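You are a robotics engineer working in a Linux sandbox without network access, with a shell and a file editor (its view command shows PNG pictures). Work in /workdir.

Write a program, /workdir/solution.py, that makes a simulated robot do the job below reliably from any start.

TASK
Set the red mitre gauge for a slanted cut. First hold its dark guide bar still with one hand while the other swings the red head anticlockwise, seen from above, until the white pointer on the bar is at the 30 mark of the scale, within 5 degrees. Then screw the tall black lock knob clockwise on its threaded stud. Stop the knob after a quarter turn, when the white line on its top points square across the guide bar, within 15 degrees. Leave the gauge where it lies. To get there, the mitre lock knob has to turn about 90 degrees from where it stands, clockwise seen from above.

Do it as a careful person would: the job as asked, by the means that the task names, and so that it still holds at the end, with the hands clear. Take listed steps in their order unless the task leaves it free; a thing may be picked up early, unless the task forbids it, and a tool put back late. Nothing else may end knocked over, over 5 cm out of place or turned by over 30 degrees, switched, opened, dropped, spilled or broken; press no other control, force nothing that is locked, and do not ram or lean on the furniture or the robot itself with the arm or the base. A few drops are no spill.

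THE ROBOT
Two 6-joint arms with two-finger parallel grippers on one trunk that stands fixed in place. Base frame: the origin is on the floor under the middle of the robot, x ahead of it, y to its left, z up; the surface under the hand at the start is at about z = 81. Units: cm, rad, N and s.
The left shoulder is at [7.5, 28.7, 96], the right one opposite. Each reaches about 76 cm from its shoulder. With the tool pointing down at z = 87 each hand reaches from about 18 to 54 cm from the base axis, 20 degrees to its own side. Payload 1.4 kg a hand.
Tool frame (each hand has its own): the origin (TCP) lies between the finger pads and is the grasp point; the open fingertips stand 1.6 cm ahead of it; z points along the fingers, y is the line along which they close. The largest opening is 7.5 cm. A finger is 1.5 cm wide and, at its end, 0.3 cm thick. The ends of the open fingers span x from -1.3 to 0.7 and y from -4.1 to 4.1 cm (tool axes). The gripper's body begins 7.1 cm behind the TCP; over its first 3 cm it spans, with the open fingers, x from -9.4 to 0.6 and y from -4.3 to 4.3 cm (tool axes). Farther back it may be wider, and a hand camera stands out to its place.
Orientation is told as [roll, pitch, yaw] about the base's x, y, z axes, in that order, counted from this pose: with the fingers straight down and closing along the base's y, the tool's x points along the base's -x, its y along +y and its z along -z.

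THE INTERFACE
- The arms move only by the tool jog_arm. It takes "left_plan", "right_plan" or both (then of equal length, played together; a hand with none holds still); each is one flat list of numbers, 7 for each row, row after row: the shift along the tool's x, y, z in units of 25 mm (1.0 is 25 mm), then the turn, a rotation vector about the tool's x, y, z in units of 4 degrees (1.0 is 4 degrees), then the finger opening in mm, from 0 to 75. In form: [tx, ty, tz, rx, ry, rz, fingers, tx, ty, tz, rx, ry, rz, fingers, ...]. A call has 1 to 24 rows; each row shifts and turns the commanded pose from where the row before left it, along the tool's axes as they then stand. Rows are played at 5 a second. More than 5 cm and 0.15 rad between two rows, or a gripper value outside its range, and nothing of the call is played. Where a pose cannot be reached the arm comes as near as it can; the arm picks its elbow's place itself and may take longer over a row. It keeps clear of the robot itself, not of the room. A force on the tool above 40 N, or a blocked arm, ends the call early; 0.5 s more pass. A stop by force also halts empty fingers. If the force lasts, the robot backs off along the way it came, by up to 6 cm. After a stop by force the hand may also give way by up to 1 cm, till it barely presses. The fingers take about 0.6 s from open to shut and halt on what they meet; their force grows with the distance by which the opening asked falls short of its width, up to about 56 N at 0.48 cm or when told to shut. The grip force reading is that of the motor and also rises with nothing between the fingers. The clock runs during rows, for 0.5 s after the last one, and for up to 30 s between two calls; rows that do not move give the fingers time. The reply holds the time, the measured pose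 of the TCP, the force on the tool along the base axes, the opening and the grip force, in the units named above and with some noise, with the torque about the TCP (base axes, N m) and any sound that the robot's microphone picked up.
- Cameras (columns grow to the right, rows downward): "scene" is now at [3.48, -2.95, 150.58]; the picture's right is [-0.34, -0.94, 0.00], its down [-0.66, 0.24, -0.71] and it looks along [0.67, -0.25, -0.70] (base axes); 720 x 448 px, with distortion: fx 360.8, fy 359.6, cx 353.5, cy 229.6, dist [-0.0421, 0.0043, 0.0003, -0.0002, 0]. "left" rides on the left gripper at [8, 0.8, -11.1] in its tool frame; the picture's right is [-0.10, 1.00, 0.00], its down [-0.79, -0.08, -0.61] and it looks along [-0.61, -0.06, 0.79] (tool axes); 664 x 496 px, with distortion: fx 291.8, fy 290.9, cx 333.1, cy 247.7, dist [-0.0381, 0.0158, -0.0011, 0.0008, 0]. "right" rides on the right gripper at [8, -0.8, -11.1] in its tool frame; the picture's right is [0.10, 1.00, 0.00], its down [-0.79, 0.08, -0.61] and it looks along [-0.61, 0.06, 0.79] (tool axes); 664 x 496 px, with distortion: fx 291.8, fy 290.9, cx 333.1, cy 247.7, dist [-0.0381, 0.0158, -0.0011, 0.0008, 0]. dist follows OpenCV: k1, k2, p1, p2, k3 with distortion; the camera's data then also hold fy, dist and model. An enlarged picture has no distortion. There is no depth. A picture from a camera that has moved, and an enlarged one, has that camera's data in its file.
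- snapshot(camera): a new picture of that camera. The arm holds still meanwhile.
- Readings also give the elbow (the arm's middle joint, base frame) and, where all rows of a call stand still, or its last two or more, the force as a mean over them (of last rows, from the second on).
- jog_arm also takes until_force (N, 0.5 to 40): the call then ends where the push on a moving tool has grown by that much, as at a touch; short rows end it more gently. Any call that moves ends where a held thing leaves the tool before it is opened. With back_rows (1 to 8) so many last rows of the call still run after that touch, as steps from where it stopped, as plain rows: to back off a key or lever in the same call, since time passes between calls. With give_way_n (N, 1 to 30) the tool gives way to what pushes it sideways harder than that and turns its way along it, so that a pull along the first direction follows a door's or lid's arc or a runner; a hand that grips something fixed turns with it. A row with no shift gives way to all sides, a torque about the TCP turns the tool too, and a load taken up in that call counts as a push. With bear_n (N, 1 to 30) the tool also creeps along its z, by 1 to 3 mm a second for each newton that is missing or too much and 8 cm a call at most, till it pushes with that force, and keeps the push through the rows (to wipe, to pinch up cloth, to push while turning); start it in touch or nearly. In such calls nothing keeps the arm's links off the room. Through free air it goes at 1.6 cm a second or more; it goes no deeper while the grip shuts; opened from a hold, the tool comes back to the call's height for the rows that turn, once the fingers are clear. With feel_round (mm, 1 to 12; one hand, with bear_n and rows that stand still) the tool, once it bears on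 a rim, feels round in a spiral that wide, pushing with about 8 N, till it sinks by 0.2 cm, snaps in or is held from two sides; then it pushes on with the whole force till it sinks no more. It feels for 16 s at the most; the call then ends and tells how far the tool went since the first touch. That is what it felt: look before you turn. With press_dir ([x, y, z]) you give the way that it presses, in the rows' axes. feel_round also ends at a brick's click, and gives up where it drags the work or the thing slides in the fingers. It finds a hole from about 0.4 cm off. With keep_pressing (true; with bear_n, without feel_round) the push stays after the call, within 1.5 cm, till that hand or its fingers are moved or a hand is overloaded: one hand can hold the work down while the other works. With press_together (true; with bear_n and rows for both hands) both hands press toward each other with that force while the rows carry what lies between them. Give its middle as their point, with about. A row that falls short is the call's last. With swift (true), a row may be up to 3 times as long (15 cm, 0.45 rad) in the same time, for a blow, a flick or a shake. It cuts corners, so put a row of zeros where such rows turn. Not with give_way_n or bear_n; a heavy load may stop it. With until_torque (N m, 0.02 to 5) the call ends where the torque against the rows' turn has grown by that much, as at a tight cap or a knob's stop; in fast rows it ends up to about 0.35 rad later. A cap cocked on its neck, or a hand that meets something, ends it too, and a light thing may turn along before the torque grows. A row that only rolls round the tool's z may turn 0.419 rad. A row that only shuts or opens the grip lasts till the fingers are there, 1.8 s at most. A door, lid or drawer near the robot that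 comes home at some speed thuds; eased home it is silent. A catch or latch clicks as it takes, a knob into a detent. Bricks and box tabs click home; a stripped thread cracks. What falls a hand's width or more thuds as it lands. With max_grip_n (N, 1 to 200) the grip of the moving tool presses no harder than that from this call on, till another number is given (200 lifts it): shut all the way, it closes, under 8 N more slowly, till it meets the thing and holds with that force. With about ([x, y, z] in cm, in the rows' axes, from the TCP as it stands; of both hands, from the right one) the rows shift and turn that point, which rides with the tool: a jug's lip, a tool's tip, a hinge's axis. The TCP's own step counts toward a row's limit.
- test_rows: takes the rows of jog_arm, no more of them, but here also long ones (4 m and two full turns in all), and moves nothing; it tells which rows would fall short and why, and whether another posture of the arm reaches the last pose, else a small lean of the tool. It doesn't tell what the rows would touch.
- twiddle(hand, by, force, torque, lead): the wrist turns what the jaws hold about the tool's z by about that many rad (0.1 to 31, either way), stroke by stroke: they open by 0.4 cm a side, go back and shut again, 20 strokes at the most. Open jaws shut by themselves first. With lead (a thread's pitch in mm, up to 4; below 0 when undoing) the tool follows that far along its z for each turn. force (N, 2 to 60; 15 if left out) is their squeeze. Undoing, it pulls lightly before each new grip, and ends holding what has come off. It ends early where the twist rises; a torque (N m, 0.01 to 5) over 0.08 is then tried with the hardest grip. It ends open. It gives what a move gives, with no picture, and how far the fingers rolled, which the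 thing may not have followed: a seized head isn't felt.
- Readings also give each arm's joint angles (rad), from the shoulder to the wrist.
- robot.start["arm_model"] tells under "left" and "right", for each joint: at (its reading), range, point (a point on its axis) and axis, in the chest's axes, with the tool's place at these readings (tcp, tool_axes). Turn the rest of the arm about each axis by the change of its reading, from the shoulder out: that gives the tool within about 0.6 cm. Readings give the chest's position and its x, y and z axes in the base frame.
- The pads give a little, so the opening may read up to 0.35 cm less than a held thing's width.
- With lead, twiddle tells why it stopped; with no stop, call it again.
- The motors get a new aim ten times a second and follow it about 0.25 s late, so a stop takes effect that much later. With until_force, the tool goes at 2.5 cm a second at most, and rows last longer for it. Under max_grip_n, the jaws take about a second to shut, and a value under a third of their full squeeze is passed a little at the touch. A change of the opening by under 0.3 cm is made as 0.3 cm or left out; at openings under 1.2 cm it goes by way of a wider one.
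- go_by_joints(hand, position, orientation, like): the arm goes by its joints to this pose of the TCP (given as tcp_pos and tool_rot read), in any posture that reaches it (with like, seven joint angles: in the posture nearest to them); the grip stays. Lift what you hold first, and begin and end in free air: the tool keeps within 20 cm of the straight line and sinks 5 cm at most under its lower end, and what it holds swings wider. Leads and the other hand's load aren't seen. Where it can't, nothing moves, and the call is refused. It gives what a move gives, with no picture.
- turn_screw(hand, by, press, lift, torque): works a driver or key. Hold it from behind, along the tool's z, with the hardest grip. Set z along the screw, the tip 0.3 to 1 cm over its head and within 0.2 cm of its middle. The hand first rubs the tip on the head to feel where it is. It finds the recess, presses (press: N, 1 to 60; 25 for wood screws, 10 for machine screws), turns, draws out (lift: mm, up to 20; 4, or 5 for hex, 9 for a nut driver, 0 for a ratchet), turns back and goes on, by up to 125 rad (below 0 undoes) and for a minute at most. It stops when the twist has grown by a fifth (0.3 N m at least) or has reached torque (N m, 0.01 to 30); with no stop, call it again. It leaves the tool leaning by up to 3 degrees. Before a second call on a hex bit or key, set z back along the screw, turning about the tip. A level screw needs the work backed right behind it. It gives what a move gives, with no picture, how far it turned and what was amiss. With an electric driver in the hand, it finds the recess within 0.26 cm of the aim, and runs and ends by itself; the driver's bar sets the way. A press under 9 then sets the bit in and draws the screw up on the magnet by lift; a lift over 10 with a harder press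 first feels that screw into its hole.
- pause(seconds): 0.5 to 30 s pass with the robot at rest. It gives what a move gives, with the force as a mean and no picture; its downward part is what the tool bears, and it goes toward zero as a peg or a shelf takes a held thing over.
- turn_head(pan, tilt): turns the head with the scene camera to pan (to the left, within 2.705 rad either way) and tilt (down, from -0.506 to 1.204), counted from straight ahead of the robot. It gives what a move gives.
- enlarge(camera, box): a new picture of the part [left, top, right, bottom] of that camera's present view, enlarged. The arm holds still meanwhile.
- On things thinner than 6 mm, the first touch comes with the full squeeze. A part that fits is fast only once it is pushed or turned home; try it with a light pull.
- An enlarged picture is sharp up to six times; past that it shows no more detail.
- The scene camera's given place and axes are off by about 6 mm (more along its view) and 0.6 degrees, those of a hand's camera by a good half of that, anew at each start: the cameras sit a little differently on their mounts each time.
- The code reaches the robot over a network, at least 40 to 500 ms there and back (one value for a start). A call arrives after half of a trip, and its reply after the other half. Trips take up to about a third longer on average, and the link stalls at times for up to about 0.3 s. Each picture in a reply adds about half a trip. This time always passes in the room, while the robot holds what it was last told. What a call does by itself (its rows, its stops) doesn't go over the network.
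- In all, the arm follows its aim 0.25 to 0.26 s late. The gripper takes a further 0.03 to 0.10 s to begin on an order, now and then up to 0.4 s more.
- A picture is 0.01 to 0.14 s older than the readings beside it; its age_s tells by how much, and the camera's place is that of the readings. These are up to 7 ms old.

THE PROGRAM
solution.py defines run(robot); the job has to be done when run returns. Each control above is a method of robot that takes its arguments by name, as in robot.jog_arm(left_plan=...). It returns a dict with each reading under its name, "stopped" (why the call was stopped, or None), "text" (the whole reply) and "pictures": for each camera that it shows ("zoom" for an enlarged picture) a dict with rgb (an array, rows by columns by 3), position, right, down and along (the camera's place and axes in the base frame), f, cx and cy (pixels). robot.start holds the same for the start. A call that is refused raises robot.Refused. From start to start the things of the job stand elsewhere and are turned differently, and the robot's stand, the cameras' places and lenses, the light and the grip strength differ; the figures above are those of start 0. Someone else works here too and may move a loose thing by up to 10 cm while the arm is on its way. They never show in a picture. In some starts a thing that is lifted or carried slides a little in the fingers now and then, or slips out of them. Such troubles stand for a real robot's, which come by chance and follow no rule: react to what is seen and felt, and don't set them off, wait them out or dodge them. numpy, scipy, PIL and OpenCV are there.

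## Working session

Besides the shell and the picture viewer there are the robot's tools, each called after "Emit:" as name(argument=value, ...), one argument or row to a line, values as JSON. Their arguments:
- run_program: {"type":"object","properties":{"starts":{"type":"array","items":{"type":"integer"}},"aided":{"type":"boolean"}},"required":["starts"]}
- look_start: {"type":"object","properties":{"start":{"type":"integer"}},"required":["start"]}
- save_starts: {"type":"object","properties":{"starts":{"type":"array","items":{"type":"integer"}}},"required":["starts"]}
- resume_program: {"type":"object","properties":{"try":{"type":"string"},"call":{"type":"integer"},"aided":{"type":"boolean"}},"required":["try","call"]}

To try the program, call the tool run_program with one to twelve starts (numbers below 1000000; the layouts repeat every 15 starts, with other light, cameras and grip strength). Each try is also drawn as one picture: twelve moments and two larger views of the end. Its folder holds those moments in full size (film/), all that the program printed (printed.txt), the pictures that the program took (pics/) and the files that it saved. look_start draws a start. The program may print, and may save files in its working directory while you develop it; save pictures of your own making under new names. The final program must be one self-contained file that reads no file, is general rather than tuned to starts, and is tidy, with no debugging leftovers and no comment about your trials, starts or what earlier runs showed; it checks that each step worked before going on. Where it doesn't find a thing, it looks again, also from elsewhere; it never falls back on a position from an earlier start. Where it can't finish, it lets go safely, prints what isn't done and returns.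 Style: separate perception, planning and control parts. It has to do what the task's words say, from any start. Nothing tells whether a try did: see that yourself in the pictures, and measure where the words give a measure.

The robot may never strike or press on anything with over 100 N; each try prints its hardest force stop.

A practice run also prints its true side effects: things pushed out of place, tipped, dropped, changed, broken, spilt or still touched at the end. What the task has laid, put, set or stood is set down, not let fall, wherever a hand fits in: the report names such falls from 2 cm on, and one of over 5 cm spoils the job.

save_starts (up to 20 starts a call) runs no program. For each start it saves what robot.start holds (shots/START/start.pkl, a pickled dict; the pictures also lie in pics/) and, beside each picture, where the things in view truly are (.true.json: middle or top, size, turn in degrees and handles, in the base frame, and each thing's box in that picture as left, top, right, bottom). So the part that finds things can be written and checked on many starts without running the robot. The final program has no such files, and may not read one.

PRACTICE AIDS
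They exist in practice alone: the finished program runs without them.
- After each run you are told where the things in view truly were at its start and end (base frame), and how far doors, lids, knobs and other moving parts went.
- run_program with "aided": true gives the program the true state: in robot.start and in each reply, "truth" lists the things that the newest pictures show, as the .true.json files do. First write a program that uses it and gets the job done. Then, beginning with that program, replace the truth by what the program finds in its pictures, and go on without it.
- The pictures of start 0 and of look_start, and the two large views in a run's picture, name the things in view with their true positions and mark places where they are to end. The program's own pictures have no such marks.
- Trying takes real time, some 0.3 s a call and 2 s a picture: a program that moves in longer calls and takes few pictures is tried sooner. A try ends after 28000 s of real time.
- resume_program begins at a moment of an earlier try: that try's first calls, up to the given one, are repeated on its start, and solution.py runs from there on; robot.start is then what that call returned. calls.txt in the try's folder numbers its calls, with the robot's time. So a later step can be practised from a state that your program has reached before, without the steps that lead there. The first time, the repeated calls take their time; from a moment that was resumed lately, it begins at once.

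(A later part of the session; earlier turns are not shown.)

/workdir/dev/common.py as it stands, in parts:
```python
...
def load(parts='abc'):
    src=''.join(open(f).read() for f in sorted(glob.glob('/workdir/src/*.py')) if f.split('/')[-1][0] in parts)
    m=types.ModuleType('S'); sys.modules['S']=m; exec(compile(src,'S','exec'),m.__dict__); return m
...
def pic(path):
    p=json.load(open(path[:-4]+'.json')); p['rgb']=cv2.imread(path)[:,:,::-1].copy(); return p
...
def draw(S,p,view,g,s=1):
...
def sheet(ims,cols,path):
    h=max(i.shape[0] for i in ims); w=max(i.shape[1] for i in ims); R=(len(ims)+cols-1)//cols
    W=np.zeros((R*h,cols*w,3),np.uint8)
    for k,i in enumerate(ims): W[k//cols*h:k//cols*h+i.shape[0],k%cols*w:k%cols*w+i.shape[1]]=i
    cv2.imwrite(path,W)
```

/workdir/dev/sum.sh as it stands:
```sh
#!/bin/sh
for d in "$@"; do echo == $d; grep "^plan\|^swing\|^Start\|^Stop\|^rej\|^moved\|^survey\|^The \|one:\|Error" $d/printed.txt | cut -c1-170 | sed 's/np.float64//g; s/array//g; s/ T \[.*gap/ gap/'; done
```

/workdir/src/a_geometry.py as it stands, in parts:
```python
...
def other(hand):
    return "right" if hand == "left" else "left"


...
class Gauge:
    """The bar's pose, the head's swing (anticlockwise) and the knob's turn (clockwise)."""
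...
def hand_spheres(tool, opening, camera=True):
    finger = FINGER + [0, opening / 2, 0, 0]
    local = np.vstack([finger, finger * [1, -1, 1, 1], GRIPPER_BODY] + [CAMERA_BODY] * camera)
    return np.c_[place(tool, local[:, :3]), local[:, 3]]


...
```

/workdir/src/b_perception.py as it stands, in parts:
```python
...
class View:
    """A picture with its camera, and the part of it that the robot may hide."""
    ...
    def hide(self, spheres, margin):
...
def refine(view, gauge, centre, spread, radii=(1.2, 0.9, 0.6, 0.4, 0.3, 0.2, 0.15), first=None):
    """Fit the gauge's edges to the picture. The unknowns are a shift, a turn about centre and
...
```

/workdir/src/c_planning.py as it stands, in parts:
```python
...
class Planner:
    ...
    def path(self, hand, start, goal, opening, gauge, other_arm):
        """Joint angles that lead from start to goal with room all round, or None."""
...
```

Emit:
run_program(
  starts=[8,11],
)

```text
start 8: the program ran to its end; ended at 446 s after 218 calls; force stops 0; side effects: none; picture: runs/013_start8/film.png
truly, at the start (base frame, cm): mitre gauge middle [40.9, -9.7, 81.4], turned 101.0 degrees; mitre head middle [41.4, -12.2, 83.4], turned to 0.0 degrees (shut 0.0, open 45.0); mitre lock knob middle [42.1, -16.1, 87.0], turned to 0.0 degrees (shut 0.0, open 120.0); mitre fence middle [40.8, -9.0, 84.4], slid to 0.0 (shut 0.0, open 5.0); left fence knob middle [38.0, -13.5, 84.8], turned to 120.0 degrees (shut 0.0, open 120.0); right fence knob middle [45.0, -12.2, 84.8], turned to 120.0 degrees (shut 0.0, open 120.0); sharpener crank middle [50.9, -40.0, 89.7], turned to 0.0 degrees (shut 0.0, open 360.0); shavings drawer middle [57.0, -39.5, 82.8], slid to 0.0 (shut 0.0, open 4.0);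 pencil middle [30.0, 40.0, 81.4], turned -90.0 degrees
truly, at the end (base frame, cm): mitre gauge middle [41.2, -9.7, 81.4], turned 100.0 degrees; mitre head middle [42.3, -11.9, 83.4], turned to 29.2 degrees (shut 0.0, open 45.0); mitre lock knob middle [42.3, -16.1, 87.0], turned to 92.5 degrees (shut 0.0, open 120.0); pencil middle [30.0, 40.0, 81.4], turned -90.0 degrees; sharpener crank middle [50.9, -40.0, 89.7], turned to 0.0 degrees (shut 0.0, open 360.0); shavings drawer middle [57.0, -39.5, 82.8], slid to 0.0 (shut 0.0, open 4.0); left fence knob middle [39.9, -14.6, 84.8], turned to 120.0 degrees (shut 0.0, open 120.0); short pine board middle [40.0, -70.0, 81.9], turned -88.0 degrees; blue tape hook middle [51.4, 64.9, 82.8], slid to -0.0 (shut 0.0, open 4.0); blue tape lock middle [54.9, 64.1, 82.8], slid to 0.0 (shut 0.0, open 0.7); small white panel middle [63.5, 34.0, 83.4], turned -92.0 degrees; large white panel middle [63.0, 35.0, 81.8], turned -89.0 degrees; mitre fence middle [40.3, -9.4, 84.4], slid to 0.0 (shut 0.0, open 5.0); blue tape measure middle [54.5, 67.7, 83.0], turned -80.0 degrees; right fence knob middle [45.5, -10.1, 84.8], turned to 120.0 degrees (shut 0.0, open 120.0); steel rod middle [64.0, -53.2, 81.5], turned -5.0 degrees
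truly, parts that move: mitre head turns from 0 (shut) to 45 (open) degrees: 0 at the start, 0 to 38.4 on the way, 29.2 at the end; mitre lock knob turns from 0 (shut) to 120 (open) degrees: 0 at the start, 0 to 92.5 on the way, 92.5 at the end; mitre fence slides from 0 (shut) to 50 (open) mm: 0 at the start, 0 to 0 on the way, 0 at the end; left fence knob turns from 0 (shut) to 120 (open) degrees: 120 at the start, 120 to 120 on the way, 120 at the end; right fence knob turns from 0 (shut) to 120 (open) degrees: 120 at the start, 120 to 120 on the way, 120 at the end; sharpener crank turns from 0 (shut) to 360 (open) degrees: 0 at the start, 0 to 0 on the way, 0 at the end; shavings drawer slides from 0 (shut) to 40 (open) mm: 0 at the start, 0 to 0 on the way, 0 at the end; blue tape hook slides from 0 (shut) to 40 (open) mm: -0 at the start, -0 to -0 on the way, -0 at the end
 at [14.65 -0.1   1.69] lag [ 0.25 -0.2   0.81] [-0.3 -0.6 -0.2] F [-1.7, 1.3, 4.7] T [0.15, 0.03, -0.02] gap 1.87 50.9 []
swing 29.9 [(array([29.22,  0.34]), 256, np.float64(0.87)), (array([29.4 ,  1.07]), 142, np.float64(0.72)), (array([29.32,  0.28]), 247, np.float64(0.81))]
survey (array([ 41.02, -10.67,  81.61]), array([100.36,  29.19]), 476, 163, np.float64(0.82)) -0.6770806699231819
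plan knob [29.19 90.  ] l at[14.8 -0.   1.6] yaw180 p0.60 l0.00 sl0.00 c1.86 | r at[-0.2  0.1  8.4] yaw-22 p0.30 l0.00 sl0.00 c0.10 room 8.0
moved? (array([-0.05,  0.01,  0.14]), np.float64(-0.2), 419, np.float64(0.86))
look left [-0.04  0.07  0.02] [-0.04  0.19  0.07] 343 0.77 [0.1  0.07 0.08]
look left [-0.   -0.05 -0.07] [ 0.16  0.04 -0.05] 273 0.8 [0.06 0.06 0.1 ]
look left [0.03 0.   0.09] [-0.05 -0.09 -0.05] 237 0.84 [0.05 0.06 0.09]
arrived l at [14.7  -0.01  4.08] lag [ 0.16 -0.17  0.5 ] [-0.4 -0.8 -0.1] F [-1.2, 0.8, 1.6] T [0.02, -0.05, 0.0] gap 4.56 0.1 []
down 0.4 height 0.55 l at [14.74 -0.04  2.15] lag [ 0.2  -0.14  0.46] [-0.3 -0.5 -0.1] F [1.2, -1.6, 2.4] T [0.09, 0.03, 0.03] gap 4.56 0.0 []
down 0.8 height 0.19 l at [14.82  0.03  1.79] lag [ 0.12 -0.07  0.5 ] [-0.3 -0.5 -0. ] F [-3.5, 1.2, 2.1] T [0.06, -0.03, 0.02] gap 4.56 0.1 []
down 1.2 height 0.08 l at [14.8  -0.01  1.68] lag [ 0.17 -0.09  0.79] [-0.3 -0.5  0. ] F [-1.7, -0.1, 4.2] T [0.11, 0.15, -0.03] gap 4.56 0.1 []
shut l at [14.83 -0.01  1.71] lag [ 0.16 -0.06  0.52] [-0.3 -0.5 -0. ] F [-0.9, 0.0, 3.6] T [0.16, -0.01, 0.04] gap 1.87 50.8 []
look right [-0.04 -0.12 -0.19] [-0.17 -0.7   0.12] 305 0.79 [0.11 0.12 0.05]
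look right [-0.04  0.04 -0.01] [-0.17 -0.09  0.11] 316 0.82 [0.1  0.11 0.05]
look right [-0.03  0.02 -0.03] [-0.01 -0.15  0.07] 314 0.81 [0.08 0.09 0.05]
arrived r at [-5.79  0.1   8.5 ] lag [ 0.08 -0.07  0.48] [-0.2 -0.3 -0.2] F [-1.5, -0.7, 1.6] T [-0.07, 0.08, -0.01] gap 5.42 0.2 []
shut r at [-5.79  0.15  8.37] lag [ 0.03 -0.08  0.35] [-0.2 -0.3 -0.2] F [-0.2, -0.5, 1.2] T [-0.09, 0.13, 0.02] gap 2.56 31.5 []
screwed r at [-5.44  0.22  8.42] lag [ 0.09 -0.04  0.41] [-0.2 -0.5  1.3] F [3.1, 1.6, 1.9] T [-0.24, -0.11, 0.08] gap 2.56 31.3 []
        l at [14.81 -0.03  1.71] lag [ 0.19 -0.07  0.52] [-0.5 -0.5 -0.4] F [-1.4, 0.2, 2.0] T [0.08, 0.07, -0.03] gap 1.87 51.1 []
survey (array([ 41.04, -10.66,  81.62]), array([100.17,  29.24]), 470, 163, np.float64(0.81)) 92.29308471973133
Done: the head is at 29.2 degrees; its mark is 30.
Done: the knob is at 92.3 degrees; its mark is 90.

start 11: the program ran to its end; ended at 421 s after 217 calls; force stops 0; side effects: none; picture: runs/013_start11/film.png
truly, at the start (base frame, cm): mitre gauge middle [47.0, -0.2, 81.4], turned 69.0 degrees; mitre head middle [46.0, -2.6, 83.4], turned to 0.0 degrees (shut 0.0, open 45.0); mitre lock knob middle [44.6, -6.2, 87.0], turned to 0.0 degrees (shut 0.0, open 120.0); left fence knob middle [42.5, -1.8, 84.8], turned to 120.0 degrees (shut 0.0, open 120.0); right fence knob middle [49.2, -4.4, 84.8], turned to 120.0 degrees (shut 0.0, open 120.0); mitre fence middle [47.2, 0.5, 84.4], slid to 0.0 (shut 0.0, open 5.0); sharpener crank middle [60.9, -30.0, 89.7], turned to 0.0 degrees (shut 0.0, open 360.0); pencil middle [40.0, 50.0, 81.4], turned -90.0 degrees; shavings drawer middle [67.0, -29.5, 82.8], slid to 0.0 (shut 0.0, open 4.0)
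truly, at the end (base frame, cm): mitre gauge middle [47.0, -0.2, 81.4], turned 70.0 degrees; mitre head middle [46.9, -2.7, 83.4], turned to 28.7 degrees (shut 0.0, open 45.0); mitre lock knob middle [44.7, -6.3, 87.0], turned to 91.7 degrees (shut 0.0, open 120.0); pencil middle [40.0, 50.0, 81.4], turned -90.0 degrees; short pine board middle [50.0, -60.0, 81.9], turned -88.0 degrees; sharpener crank middle [60.9, -30.0, 89.7], turned to 0.0 degrees (shut 0.0, open 360.0)
truly, parts that move: mitre head turns from 0 (shut) to 45 (open) degrees: 0 at the start, -0.3 to 38.2 on the way, 28.7 at the end; mitre lock knob turns from 0 (shut) to 120 (open) degrees: 0 at the start, 0 to 91.7 on the way, 91.7 at the end; left fence knob turns from 0 (shut) to 120 (open) degrees: 120 at the start, 120 to 120 on the way, 120 at the end; right fence knob turns from 0 (shut) to 120 (open) degrees: 120 at the start, 120 to 120 on the way, 120 at the end; mitre fence slides from 0 (shut) to 50 (open) mm: 0 at the start, 0 to 0 on the way, 0 at the end; sharpener crank turns from 0 (shut) to 360 (open) degrees: 0 at the start, 0 to 0 on the way, 0 at the end; shavings drawer slides from 0 (shut) to 40 (open) mm: 0 at the start, 0 to 0 on the way, 0 at the end
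-2.6, -0.3] T [0.02, -0.05, 0.06] gap 0.0 38.8 []
       l at [14.05  0.14  2.03] lag [ 0.16 -0.26  0.64] [-0.6 -0.5 -0.1] F [1.4, -1.2, 2.7] T [0.05, 0.21, 0.01] gap 1.87 52.0 []
swing 30.2 [(array([28.87,  0.39]), 158, np.float64(0.9)), None, (array([29.59,  0.49]), 218, np.float64(0.87))]
survey (array([46.89, -1.59, 81.82]), array([69.85, 28.77]), 440, 173, np.float64(0.85)) -0.5325447027858637
plan knob [28.77 90.  ] l at[14.5  0.1  1.8] yaw180 p0.30 l0.10 sl0.10 c1.84 | r at[-0.3 -0.1  8.3] yaw23 p0.45 l0.00 sl0.00 c0.36 room 6.7
moved? (array([ 0.02, -0.01, -0.04]), np.float64(-0.0), 444, np.float64(0.86))
look left [ 0.08 -0.03  0.08] [ 0.28  0.4  -0.3 ] 305 0.69 [0.1  0.11 0.11]
look left [-0.05 -0.07  0.01] [0.14 0.05 0.42] 173 0.56 [0.1  0.09 0.17]
look left [-0.    0.02 -0.05] [ 0.01 -0.09  0.22] 160 0.65 [0.1  0.08 0.16]
arrived l at [14.53  0.35  4.2 ] lag [ 0.15 -0.06  0.28] [ 0.  -0.8  0.2] F [-8.2, 2.1, 0.0] T [0.07, -0.06, 0.01] gap 4.58 0.0 []
down 0.4 height 0.67 l at [14.57  0.11  2.45] lag [ 0.25 -0.06  0.42] [-0.  -0.9  0.2] F [-1.1, -0.5, 1.2] T [0.07, 0.06, 0.04] gap 4.58 0.0 []
down 0.8 height 0.35 l at [14.58  0.08  2.13] lag [ 0.29 -0.06  0.5 ] [-0.  -1.   0.3] F [-0.4, -1.1, 2.5] T [0.06, 0.07, 0.0] gap 4.58 0.2 []
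down 1.2 height 0.32 l at [14.54  0.07  2.1 ] lag [ 0.28 -0.1   0.87] [-0.  -0.9  0.1] F [3.9, -2.2, 4.2] T [0.15, 0.19, 0.0] gap 4.58 0.0 []
shut l at [14.52  0.15  2.05] lag [ 0.2  -0.09  0.52] [ 0.  -0.8  0.4] F [3.0, -1.5, 3.5] T [0.12, 0.18, 0.07] gap 1.89 51.5 []
look right [ 0.09  0.42 -0.23] [-1.9  -0.03  0.55] 354 0.8 [0.07 0.12 0.06]
look right [-0.06  0.21 -0.04] [-0.23 -0.    0.2 ] 355 0.81 [0.06 0.1  0.05]
look right [ 0.02 -0.16  0.  ] [ 0.22 -0.08  0.2 ] 368 0.81 [0.04 0.07 0.05]
arrived r at [-5.8  -0.14  8.51] lag [ 0.11 -0.06  0.47] [ 0.2 -0.5  0. ] F [-0.7, -0.7, 1.0] T [-0.05, 0.05, 0.01] gap 5.41 0.2 []
shut r at [-5.87 -0.07  8.21] lag [ 0.02 -0.09  0.17] [ 0.  -0.1  0.1] F [2.1, 1.5, 2.2] T [-0.12, 0.06, -0.02] gap 2.57 27.0 []
screwed r at [-5.56  0.55  8.28] lag [-0.11  0.03  0.23] [-0.5 -0.4  2.4] F [-7.3, -4.7, -0.3] T [-0.27, -0.08, 0.31] gap 2.57 27.0 []
        l at [14.51  0.15  2.06] lag [ 0.2  -0.1   0.53] [-0.1 -0.7  0.7] F [2.7, -1.5, 2.0] T [0.16, 0.41, 0.02] gap 1.89 52.2 []
survey (array([46.92, -1.6 , 81.83]), array([69.83, 28.76]), 437, 173, np.float64(0.84)) 91.82833686382868
Done: the head is at 28.8 degrees; its mark is 30.
Done: the knob is at 91.8 degrees; its mark is 90.
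```

```bash
cd /workdir && dev/sum.sh runs/013_start8 runs/013_start11 | cut -c1-150
```

```text
== runs/013_start8
survey (([ 40.38, -10.55,  82.32]), ([101.01,   0.21]), 412, 169, (0.84)) -0.25571353425391363
plan head [38.   -0.26] l at[14.8 -0.   1.6] yaw180 p0.60 l0.00 sl0.00 c0.36 | r at[ 4.4 13.5  4.9] yaw-140 p0.30 l0.00 sl0.00 c7.43 room 4.9
rejected 32 0.0700218818380744
moved? None
Starting the step again: the gauge is not where it was.
survey (([ 40.38, -10.56,  82.33]), ([101.05,   0.21]), 403, 168, (0.85)) -0.1381621278847375
plan head [38.   -0.14] l at[14.4 -0.   1.6] yaw180 p0.15 l0.00 sl0.00 c0.02 | r at[ 3.7 12.9  4.9] yaw-40 p0.45 l-0.40 sl0.00 c8.11 room 4.9
rejected 19 0.07916666666666666
moved? None
Starting the step again: the gauge is not where it was.
survey (([ 40.41, -10.56,  82.27]), ([100.99,   0.18]), 408, 167, (0.83)) -0.4871279446307276
plan head [38.   -0.49] l at[14.8 -0.   1.6] yaw180 p0.60 l0.00 sl0.00 c1.86 | r at[ 4.4 13.5  4.9] yaw-140 p0.30 l0.00 sl0.00 c7.46 room 4.9
moved? (([-0.03,  0.01,  0.07]), (-0.0), 371, (0.84))
swing 24.4 [(([26.83,  0.53]), 155, (0.91)), (([26.73,  0.97]), 111, (0.65)), (([26.29,  0.77]), 236, (0.93))]
swing 34.0 [(([36.73,  0.39]), 164, (0.78)), (([36.94,  0.92]), 102, (0.7)), (([36.48,  0.72]), 249, (0.93))]
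swing 36.7 [(([37.85,  0.41]), 169, (0.8)), (([38.04,  0.96]), 103, (0.7)), (([37.79,  0.72]), 245, (0.91))]
survey (([ 40.82, -10.67,  81.56]), ([100.98,  38.09]), 465, 161, (0.8)) -0.5463566132431386
plan knob [38.09 90.  ] l at[14.8 -0.   1.6] yaw180 p0.60 l0.00 sl0.00 c1.86 | r at[-0.2  0.1  8.4] yaw-22 p0.30 l0.00 sl0.00 c0.13 room 8.0
moved? (([-0.04,  0.  ,  0.12]), (-0.2), 416, (0.85))
survey (([ 40.86, -10.67,  81.61]), ([100.68,  38.32]), 457, 160, (0.78)) 91.68518578260314
plan knob [38.32  0.  ] l at[14.8 -0.   1.6] yaw180 p0.60 l0.00 sl0.00 c1.86 | r at[-0.2  0.1  8.4] yaw-22 p0.30 l0.00 sl0.00 c0.12 room 8.0
moved? (([-0.04, -0.03,  0.07]), (-0.3), 440, (0.89))
survey (([ 40.9 , -10.69,  81.59]), ([100.7 ,  38.34]), 461, 160, (0.79)) -0.09518602381014203
plan head [30.  -0.1] l at[14.8 -0.   1.6] yaw180 p0.60 l0.00 sl0.00 c1.86 | r at[-1.4  7.7  4.9] yaw140 p-0.30 l0.20 sl0.00 c0.87 room 10.6
moved? (([-0.04, -0.  ,  0.11]), (-0.2), 433, (0.86))
swing 38.3 [(([38.5 ,  0.36]), 269, (0.85)), (([38.74,  1.08]), 113, (0.81)), (([38.48,  0.41]), 223, (0.82))]
swing 36.5 [(([36.08,  0.37]), 275, (0.88)), (([35.51,  0.93]), 124, (0.76)), (([36.02,  0.31]), 214, (0.76))]
swing 31.4 [(([30.87,  0.35]), 259, (0.87)), (([30.6,  1.1]), 136, (0.74)), (([30.9 ,  0.28]), 242, (0.81))]
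swing 29.9 [(([29.22,  0.34]), 256, (0.87)), (([29.4 ,  1.07]), 142, (0.72)), (([29.32,  0.28]), 247, (0.81))]
survey (([ 41.02, -10.67,  81.61]), ([100.36,  29.19]), 476, 163, (0.82)) -0.6770806699231819
plan knob [29.19 90.  ] l at[14.8 -0.   1.6] yaw180 p0.60 l0.00 sl0.00 c1.86 | r at[-0.2  0.1  8.4] yaw-22 p0.30 l0.00 sl0.00 c0.10 room 8.0
moved? (([-0.05,  0.01,  0.14]), (-0.2), 419, (0.86))
survey (([ 41.04, -10.66,  81.62]), ([100.17,  29.24]), 470, 163, (0.81)) 92.29308471973133
Done: the head is at 29.2 degrees; its mark is 30.
Done: the knob is at 92.3 degrees; its mark is 90.
== runs/013_start11
survey (([46.85, -1.57, 81.86]), ([68.85, -0.06]), 486, 164, (0.83)) 0.3487150215802336
plan head [38.    0.35] l at[14.4  0.2  1.9] yaw-0 p-0.15 l-0.20 sl0.20 c1.09 | r at[ 3.8 12.8  4.9] yaw-0 p0.45 l-0.20 sl0.49 c9.02 room 4.3
rejected 117 0.21272727272727274
moved? None
Starting the step again: the gauge is not where it was.
survey (([46.85, -1.57, 81.85]), ([68.83, -0.04]), 488, 164, (0.83)) -0.3130075842059797
plan head [38.   -0.31] l at[14.6  0.1  1.8] yaw180 p0.45 l0.10 sl0.10 c0.52 | r at[ 3.9 13.   4.8] yaw-0 p0.60 l0.00 sl0.60 c9.66 room 3.9
rejected 21 0.03595890410958904
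moved? None
Starting the step again: the gauge is not where it was.
survey (([46.85, -1.57, 81.86]), ([68.85, -0.07]), 488, 164, (0.83)) 0.26631598436258114
plan head [38.    0.27] l at[14.4  0.1  1.8] yaw-0 p-0.15 l-0.10 sl0.10 c2.02 | r at[ 3.8 13.   4.8] yaw-0 p0.45 l0.00 sl0.45 c8.63 room 4.2
moved? (([ 0.01, -0.  , -0.01]), (-0.0), 476, (0.83))
swing 24.1 [None, (([25.27,  0.9 ]), 63, (0.78)), (([25.19,  1.27]), 120, (0.8))]
swing 35.0 [(([36.03,  0.32]), 84, (0.85)), (([36.17,  0.75]), 79, (0.79)), (([36.15,  1.27]), 122, (0.8))]
swing 36.9 [(([37.81,  0.3 ]), 100, (0.88)), (([37.88,  0.61]), 87, (0.81)), (([37.97,  1.27]), 120, (0.78))]
survey (([46.78, -1.54, 81.84]), ([69.15, 38.33]), 438, 173, (0.86)) -0.22092703836798336
plan knob [38.33 90.  ] l at[14.5  0.1  1.8] yaw180 p0.30 l0.10 sl0.10 c1.95 | r at[-0.4 -0.2  8.3] yaw23 p0.60 l0.00 sl0.00 c0.40 room 7.5
moved? (([ 0.04, -0.02, -0.05]), (-0.1), 384, (0.84))
rejected 166 0.532051282051282
moved? (([ 0.02, -0.01, -0.02]), (-0.0), 430, (0.86))
survey (([46.77, -1.53, 81.86]), ([69.2 , 38.25]), 433, 174, (0.85)) 91.95899164506964
plan knob [38.25  0.  ] l at[14.5  0.1  1.8] yaw180 p0.30 l0.10 sl0.10 c1.93 | r at[-0.3 -0.1  8.3] yaw23 p0.45 l0.00 sl0.00 c0.28 room 6.5
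moved? (([ 0.01, -0.01, -0.01]), (-0.0), 421, (0.85))
rejected 166 0.5286624203821656
moved? (([ 0.02, -0.01, -0.01]), (-0.0), 429, (0.85))
survey (([46.88, -1.58, 81.85]), ([69.75, 38.23]), 437, 172, (0.86)) 0.19123778718786144
plan head [30.    0.19] l at[14.1  0.1  1.8] yaw-0 p0.30 l-0.10 sl0.10 c0.36 | r at[-1.3  8.2  4.9] yaw-160 p0.15 l0.40 sl0.00 c1.29 room 5.6
moved? (([ 0.02, -0.01, -0.02]), (-0.0), 415, (0.85))
swing 38.2 [(([38.04,  0.41]), 171, (0.91)), None, (([38.82,  0.44]), 226, (0.9))]
rejected 46 0.5411764705882353
swing 35.9 [(([34.55,  0.44]), 156, (0.91)), None, (([35.31,  0.44]), 220, (0.86))]
swing 31.7 [(([30.63,  0.38]), 155, (0.89)), None, (([31.35,  0.47]), 217, (0.86))]
swing 30.2 [(([28.87,  0.39]), 158, (0.9)), None, (([29.59,  0.49]), 218, (0.87))]
survey (([46.89, -1.59, 81.82]), ([69.85, 28.77]), 440, 173, (0.85)) -0.5325447027858637
plan knob [28.77 90.  ] l at[14.5  0.1  1.8] yaw180 p0.30 l0.10 sl0.10 c1.84 | r at[-0.3 -0.1  8.3] yaw23 p0.45 l0.00 sl0.00 c0.36 room 6.7
moved? (([ 0.02, -0.01, -0.04]), (-0.0), 444, (0.86))
survey (([46.92, -1.6 , 81.83]), ([69.83, 28.76]), 437, 173, (0.84)) 91.82833686382868
Done: the head is at 28.8 degrees; its mark is 30.
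Done: the knob is at 91.8 degrees; its mark is 90.
```

```bash
cd /workdir && cat > dev/t15.py <<'E'
import sys; sys.path.insert(0,'/workdir/dev')
from common import *
S=load('ab')
run=sys.argv[1]; D=pickle.load(open(f'/workdir/runs/{run}/dumps.pkl','rb'))
files=[f for f in sorted(glob.glob(f'/workdir/runs/{run}/pics/*.png')) if ('left' in f or 'right' in f)][4:]
print(len(files),len(D))
def view_of(k):
    d=D[k]; h=d['hand']; p=pic(files[k]); assert h in files[k]
    v=S.View(p,d['tools'][h]@d['mounts'][h]); v.hide(S.hand_spheres(d['tools'][h],d['gaps'][h],False),0.2); v.hide(d['spheres'][S.other(h)],1.0)
    return p,v,S.Gauge(*d['gauge']),d['tools'][h][:3,3]
if __name__=='__main__':
    ims=[]
    for k in map(int,sys.argv[2:]):
        p,v,g,c=view_of(k); f=S.refine(v,g,c,[0.5,0.5,0.5,0.02,0.02,0.03,0.01],(0.6,0.4,0.3,0.2,0.15)); print(k,files[k][-13:],f and (f.matched,f.share))
        ims.append(draw(S,p,v,f and f.gauge,1))
    sheet(ims,2,'/workdir/dev/a.png')
E
python3 dev/t15.py 013_start11 -6 -5 -4 -1
```

```text
44 44
-6 /211_left.png (304, np.float64(0.6862302483069977))
-5 /213_left.png (173, np.float64(0.5635179153094463))
-4 /215_left.png (160, np.float64(0.6504065040650406))
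-1 230_right.png (368, np.float64(0.8052516411378556))
```

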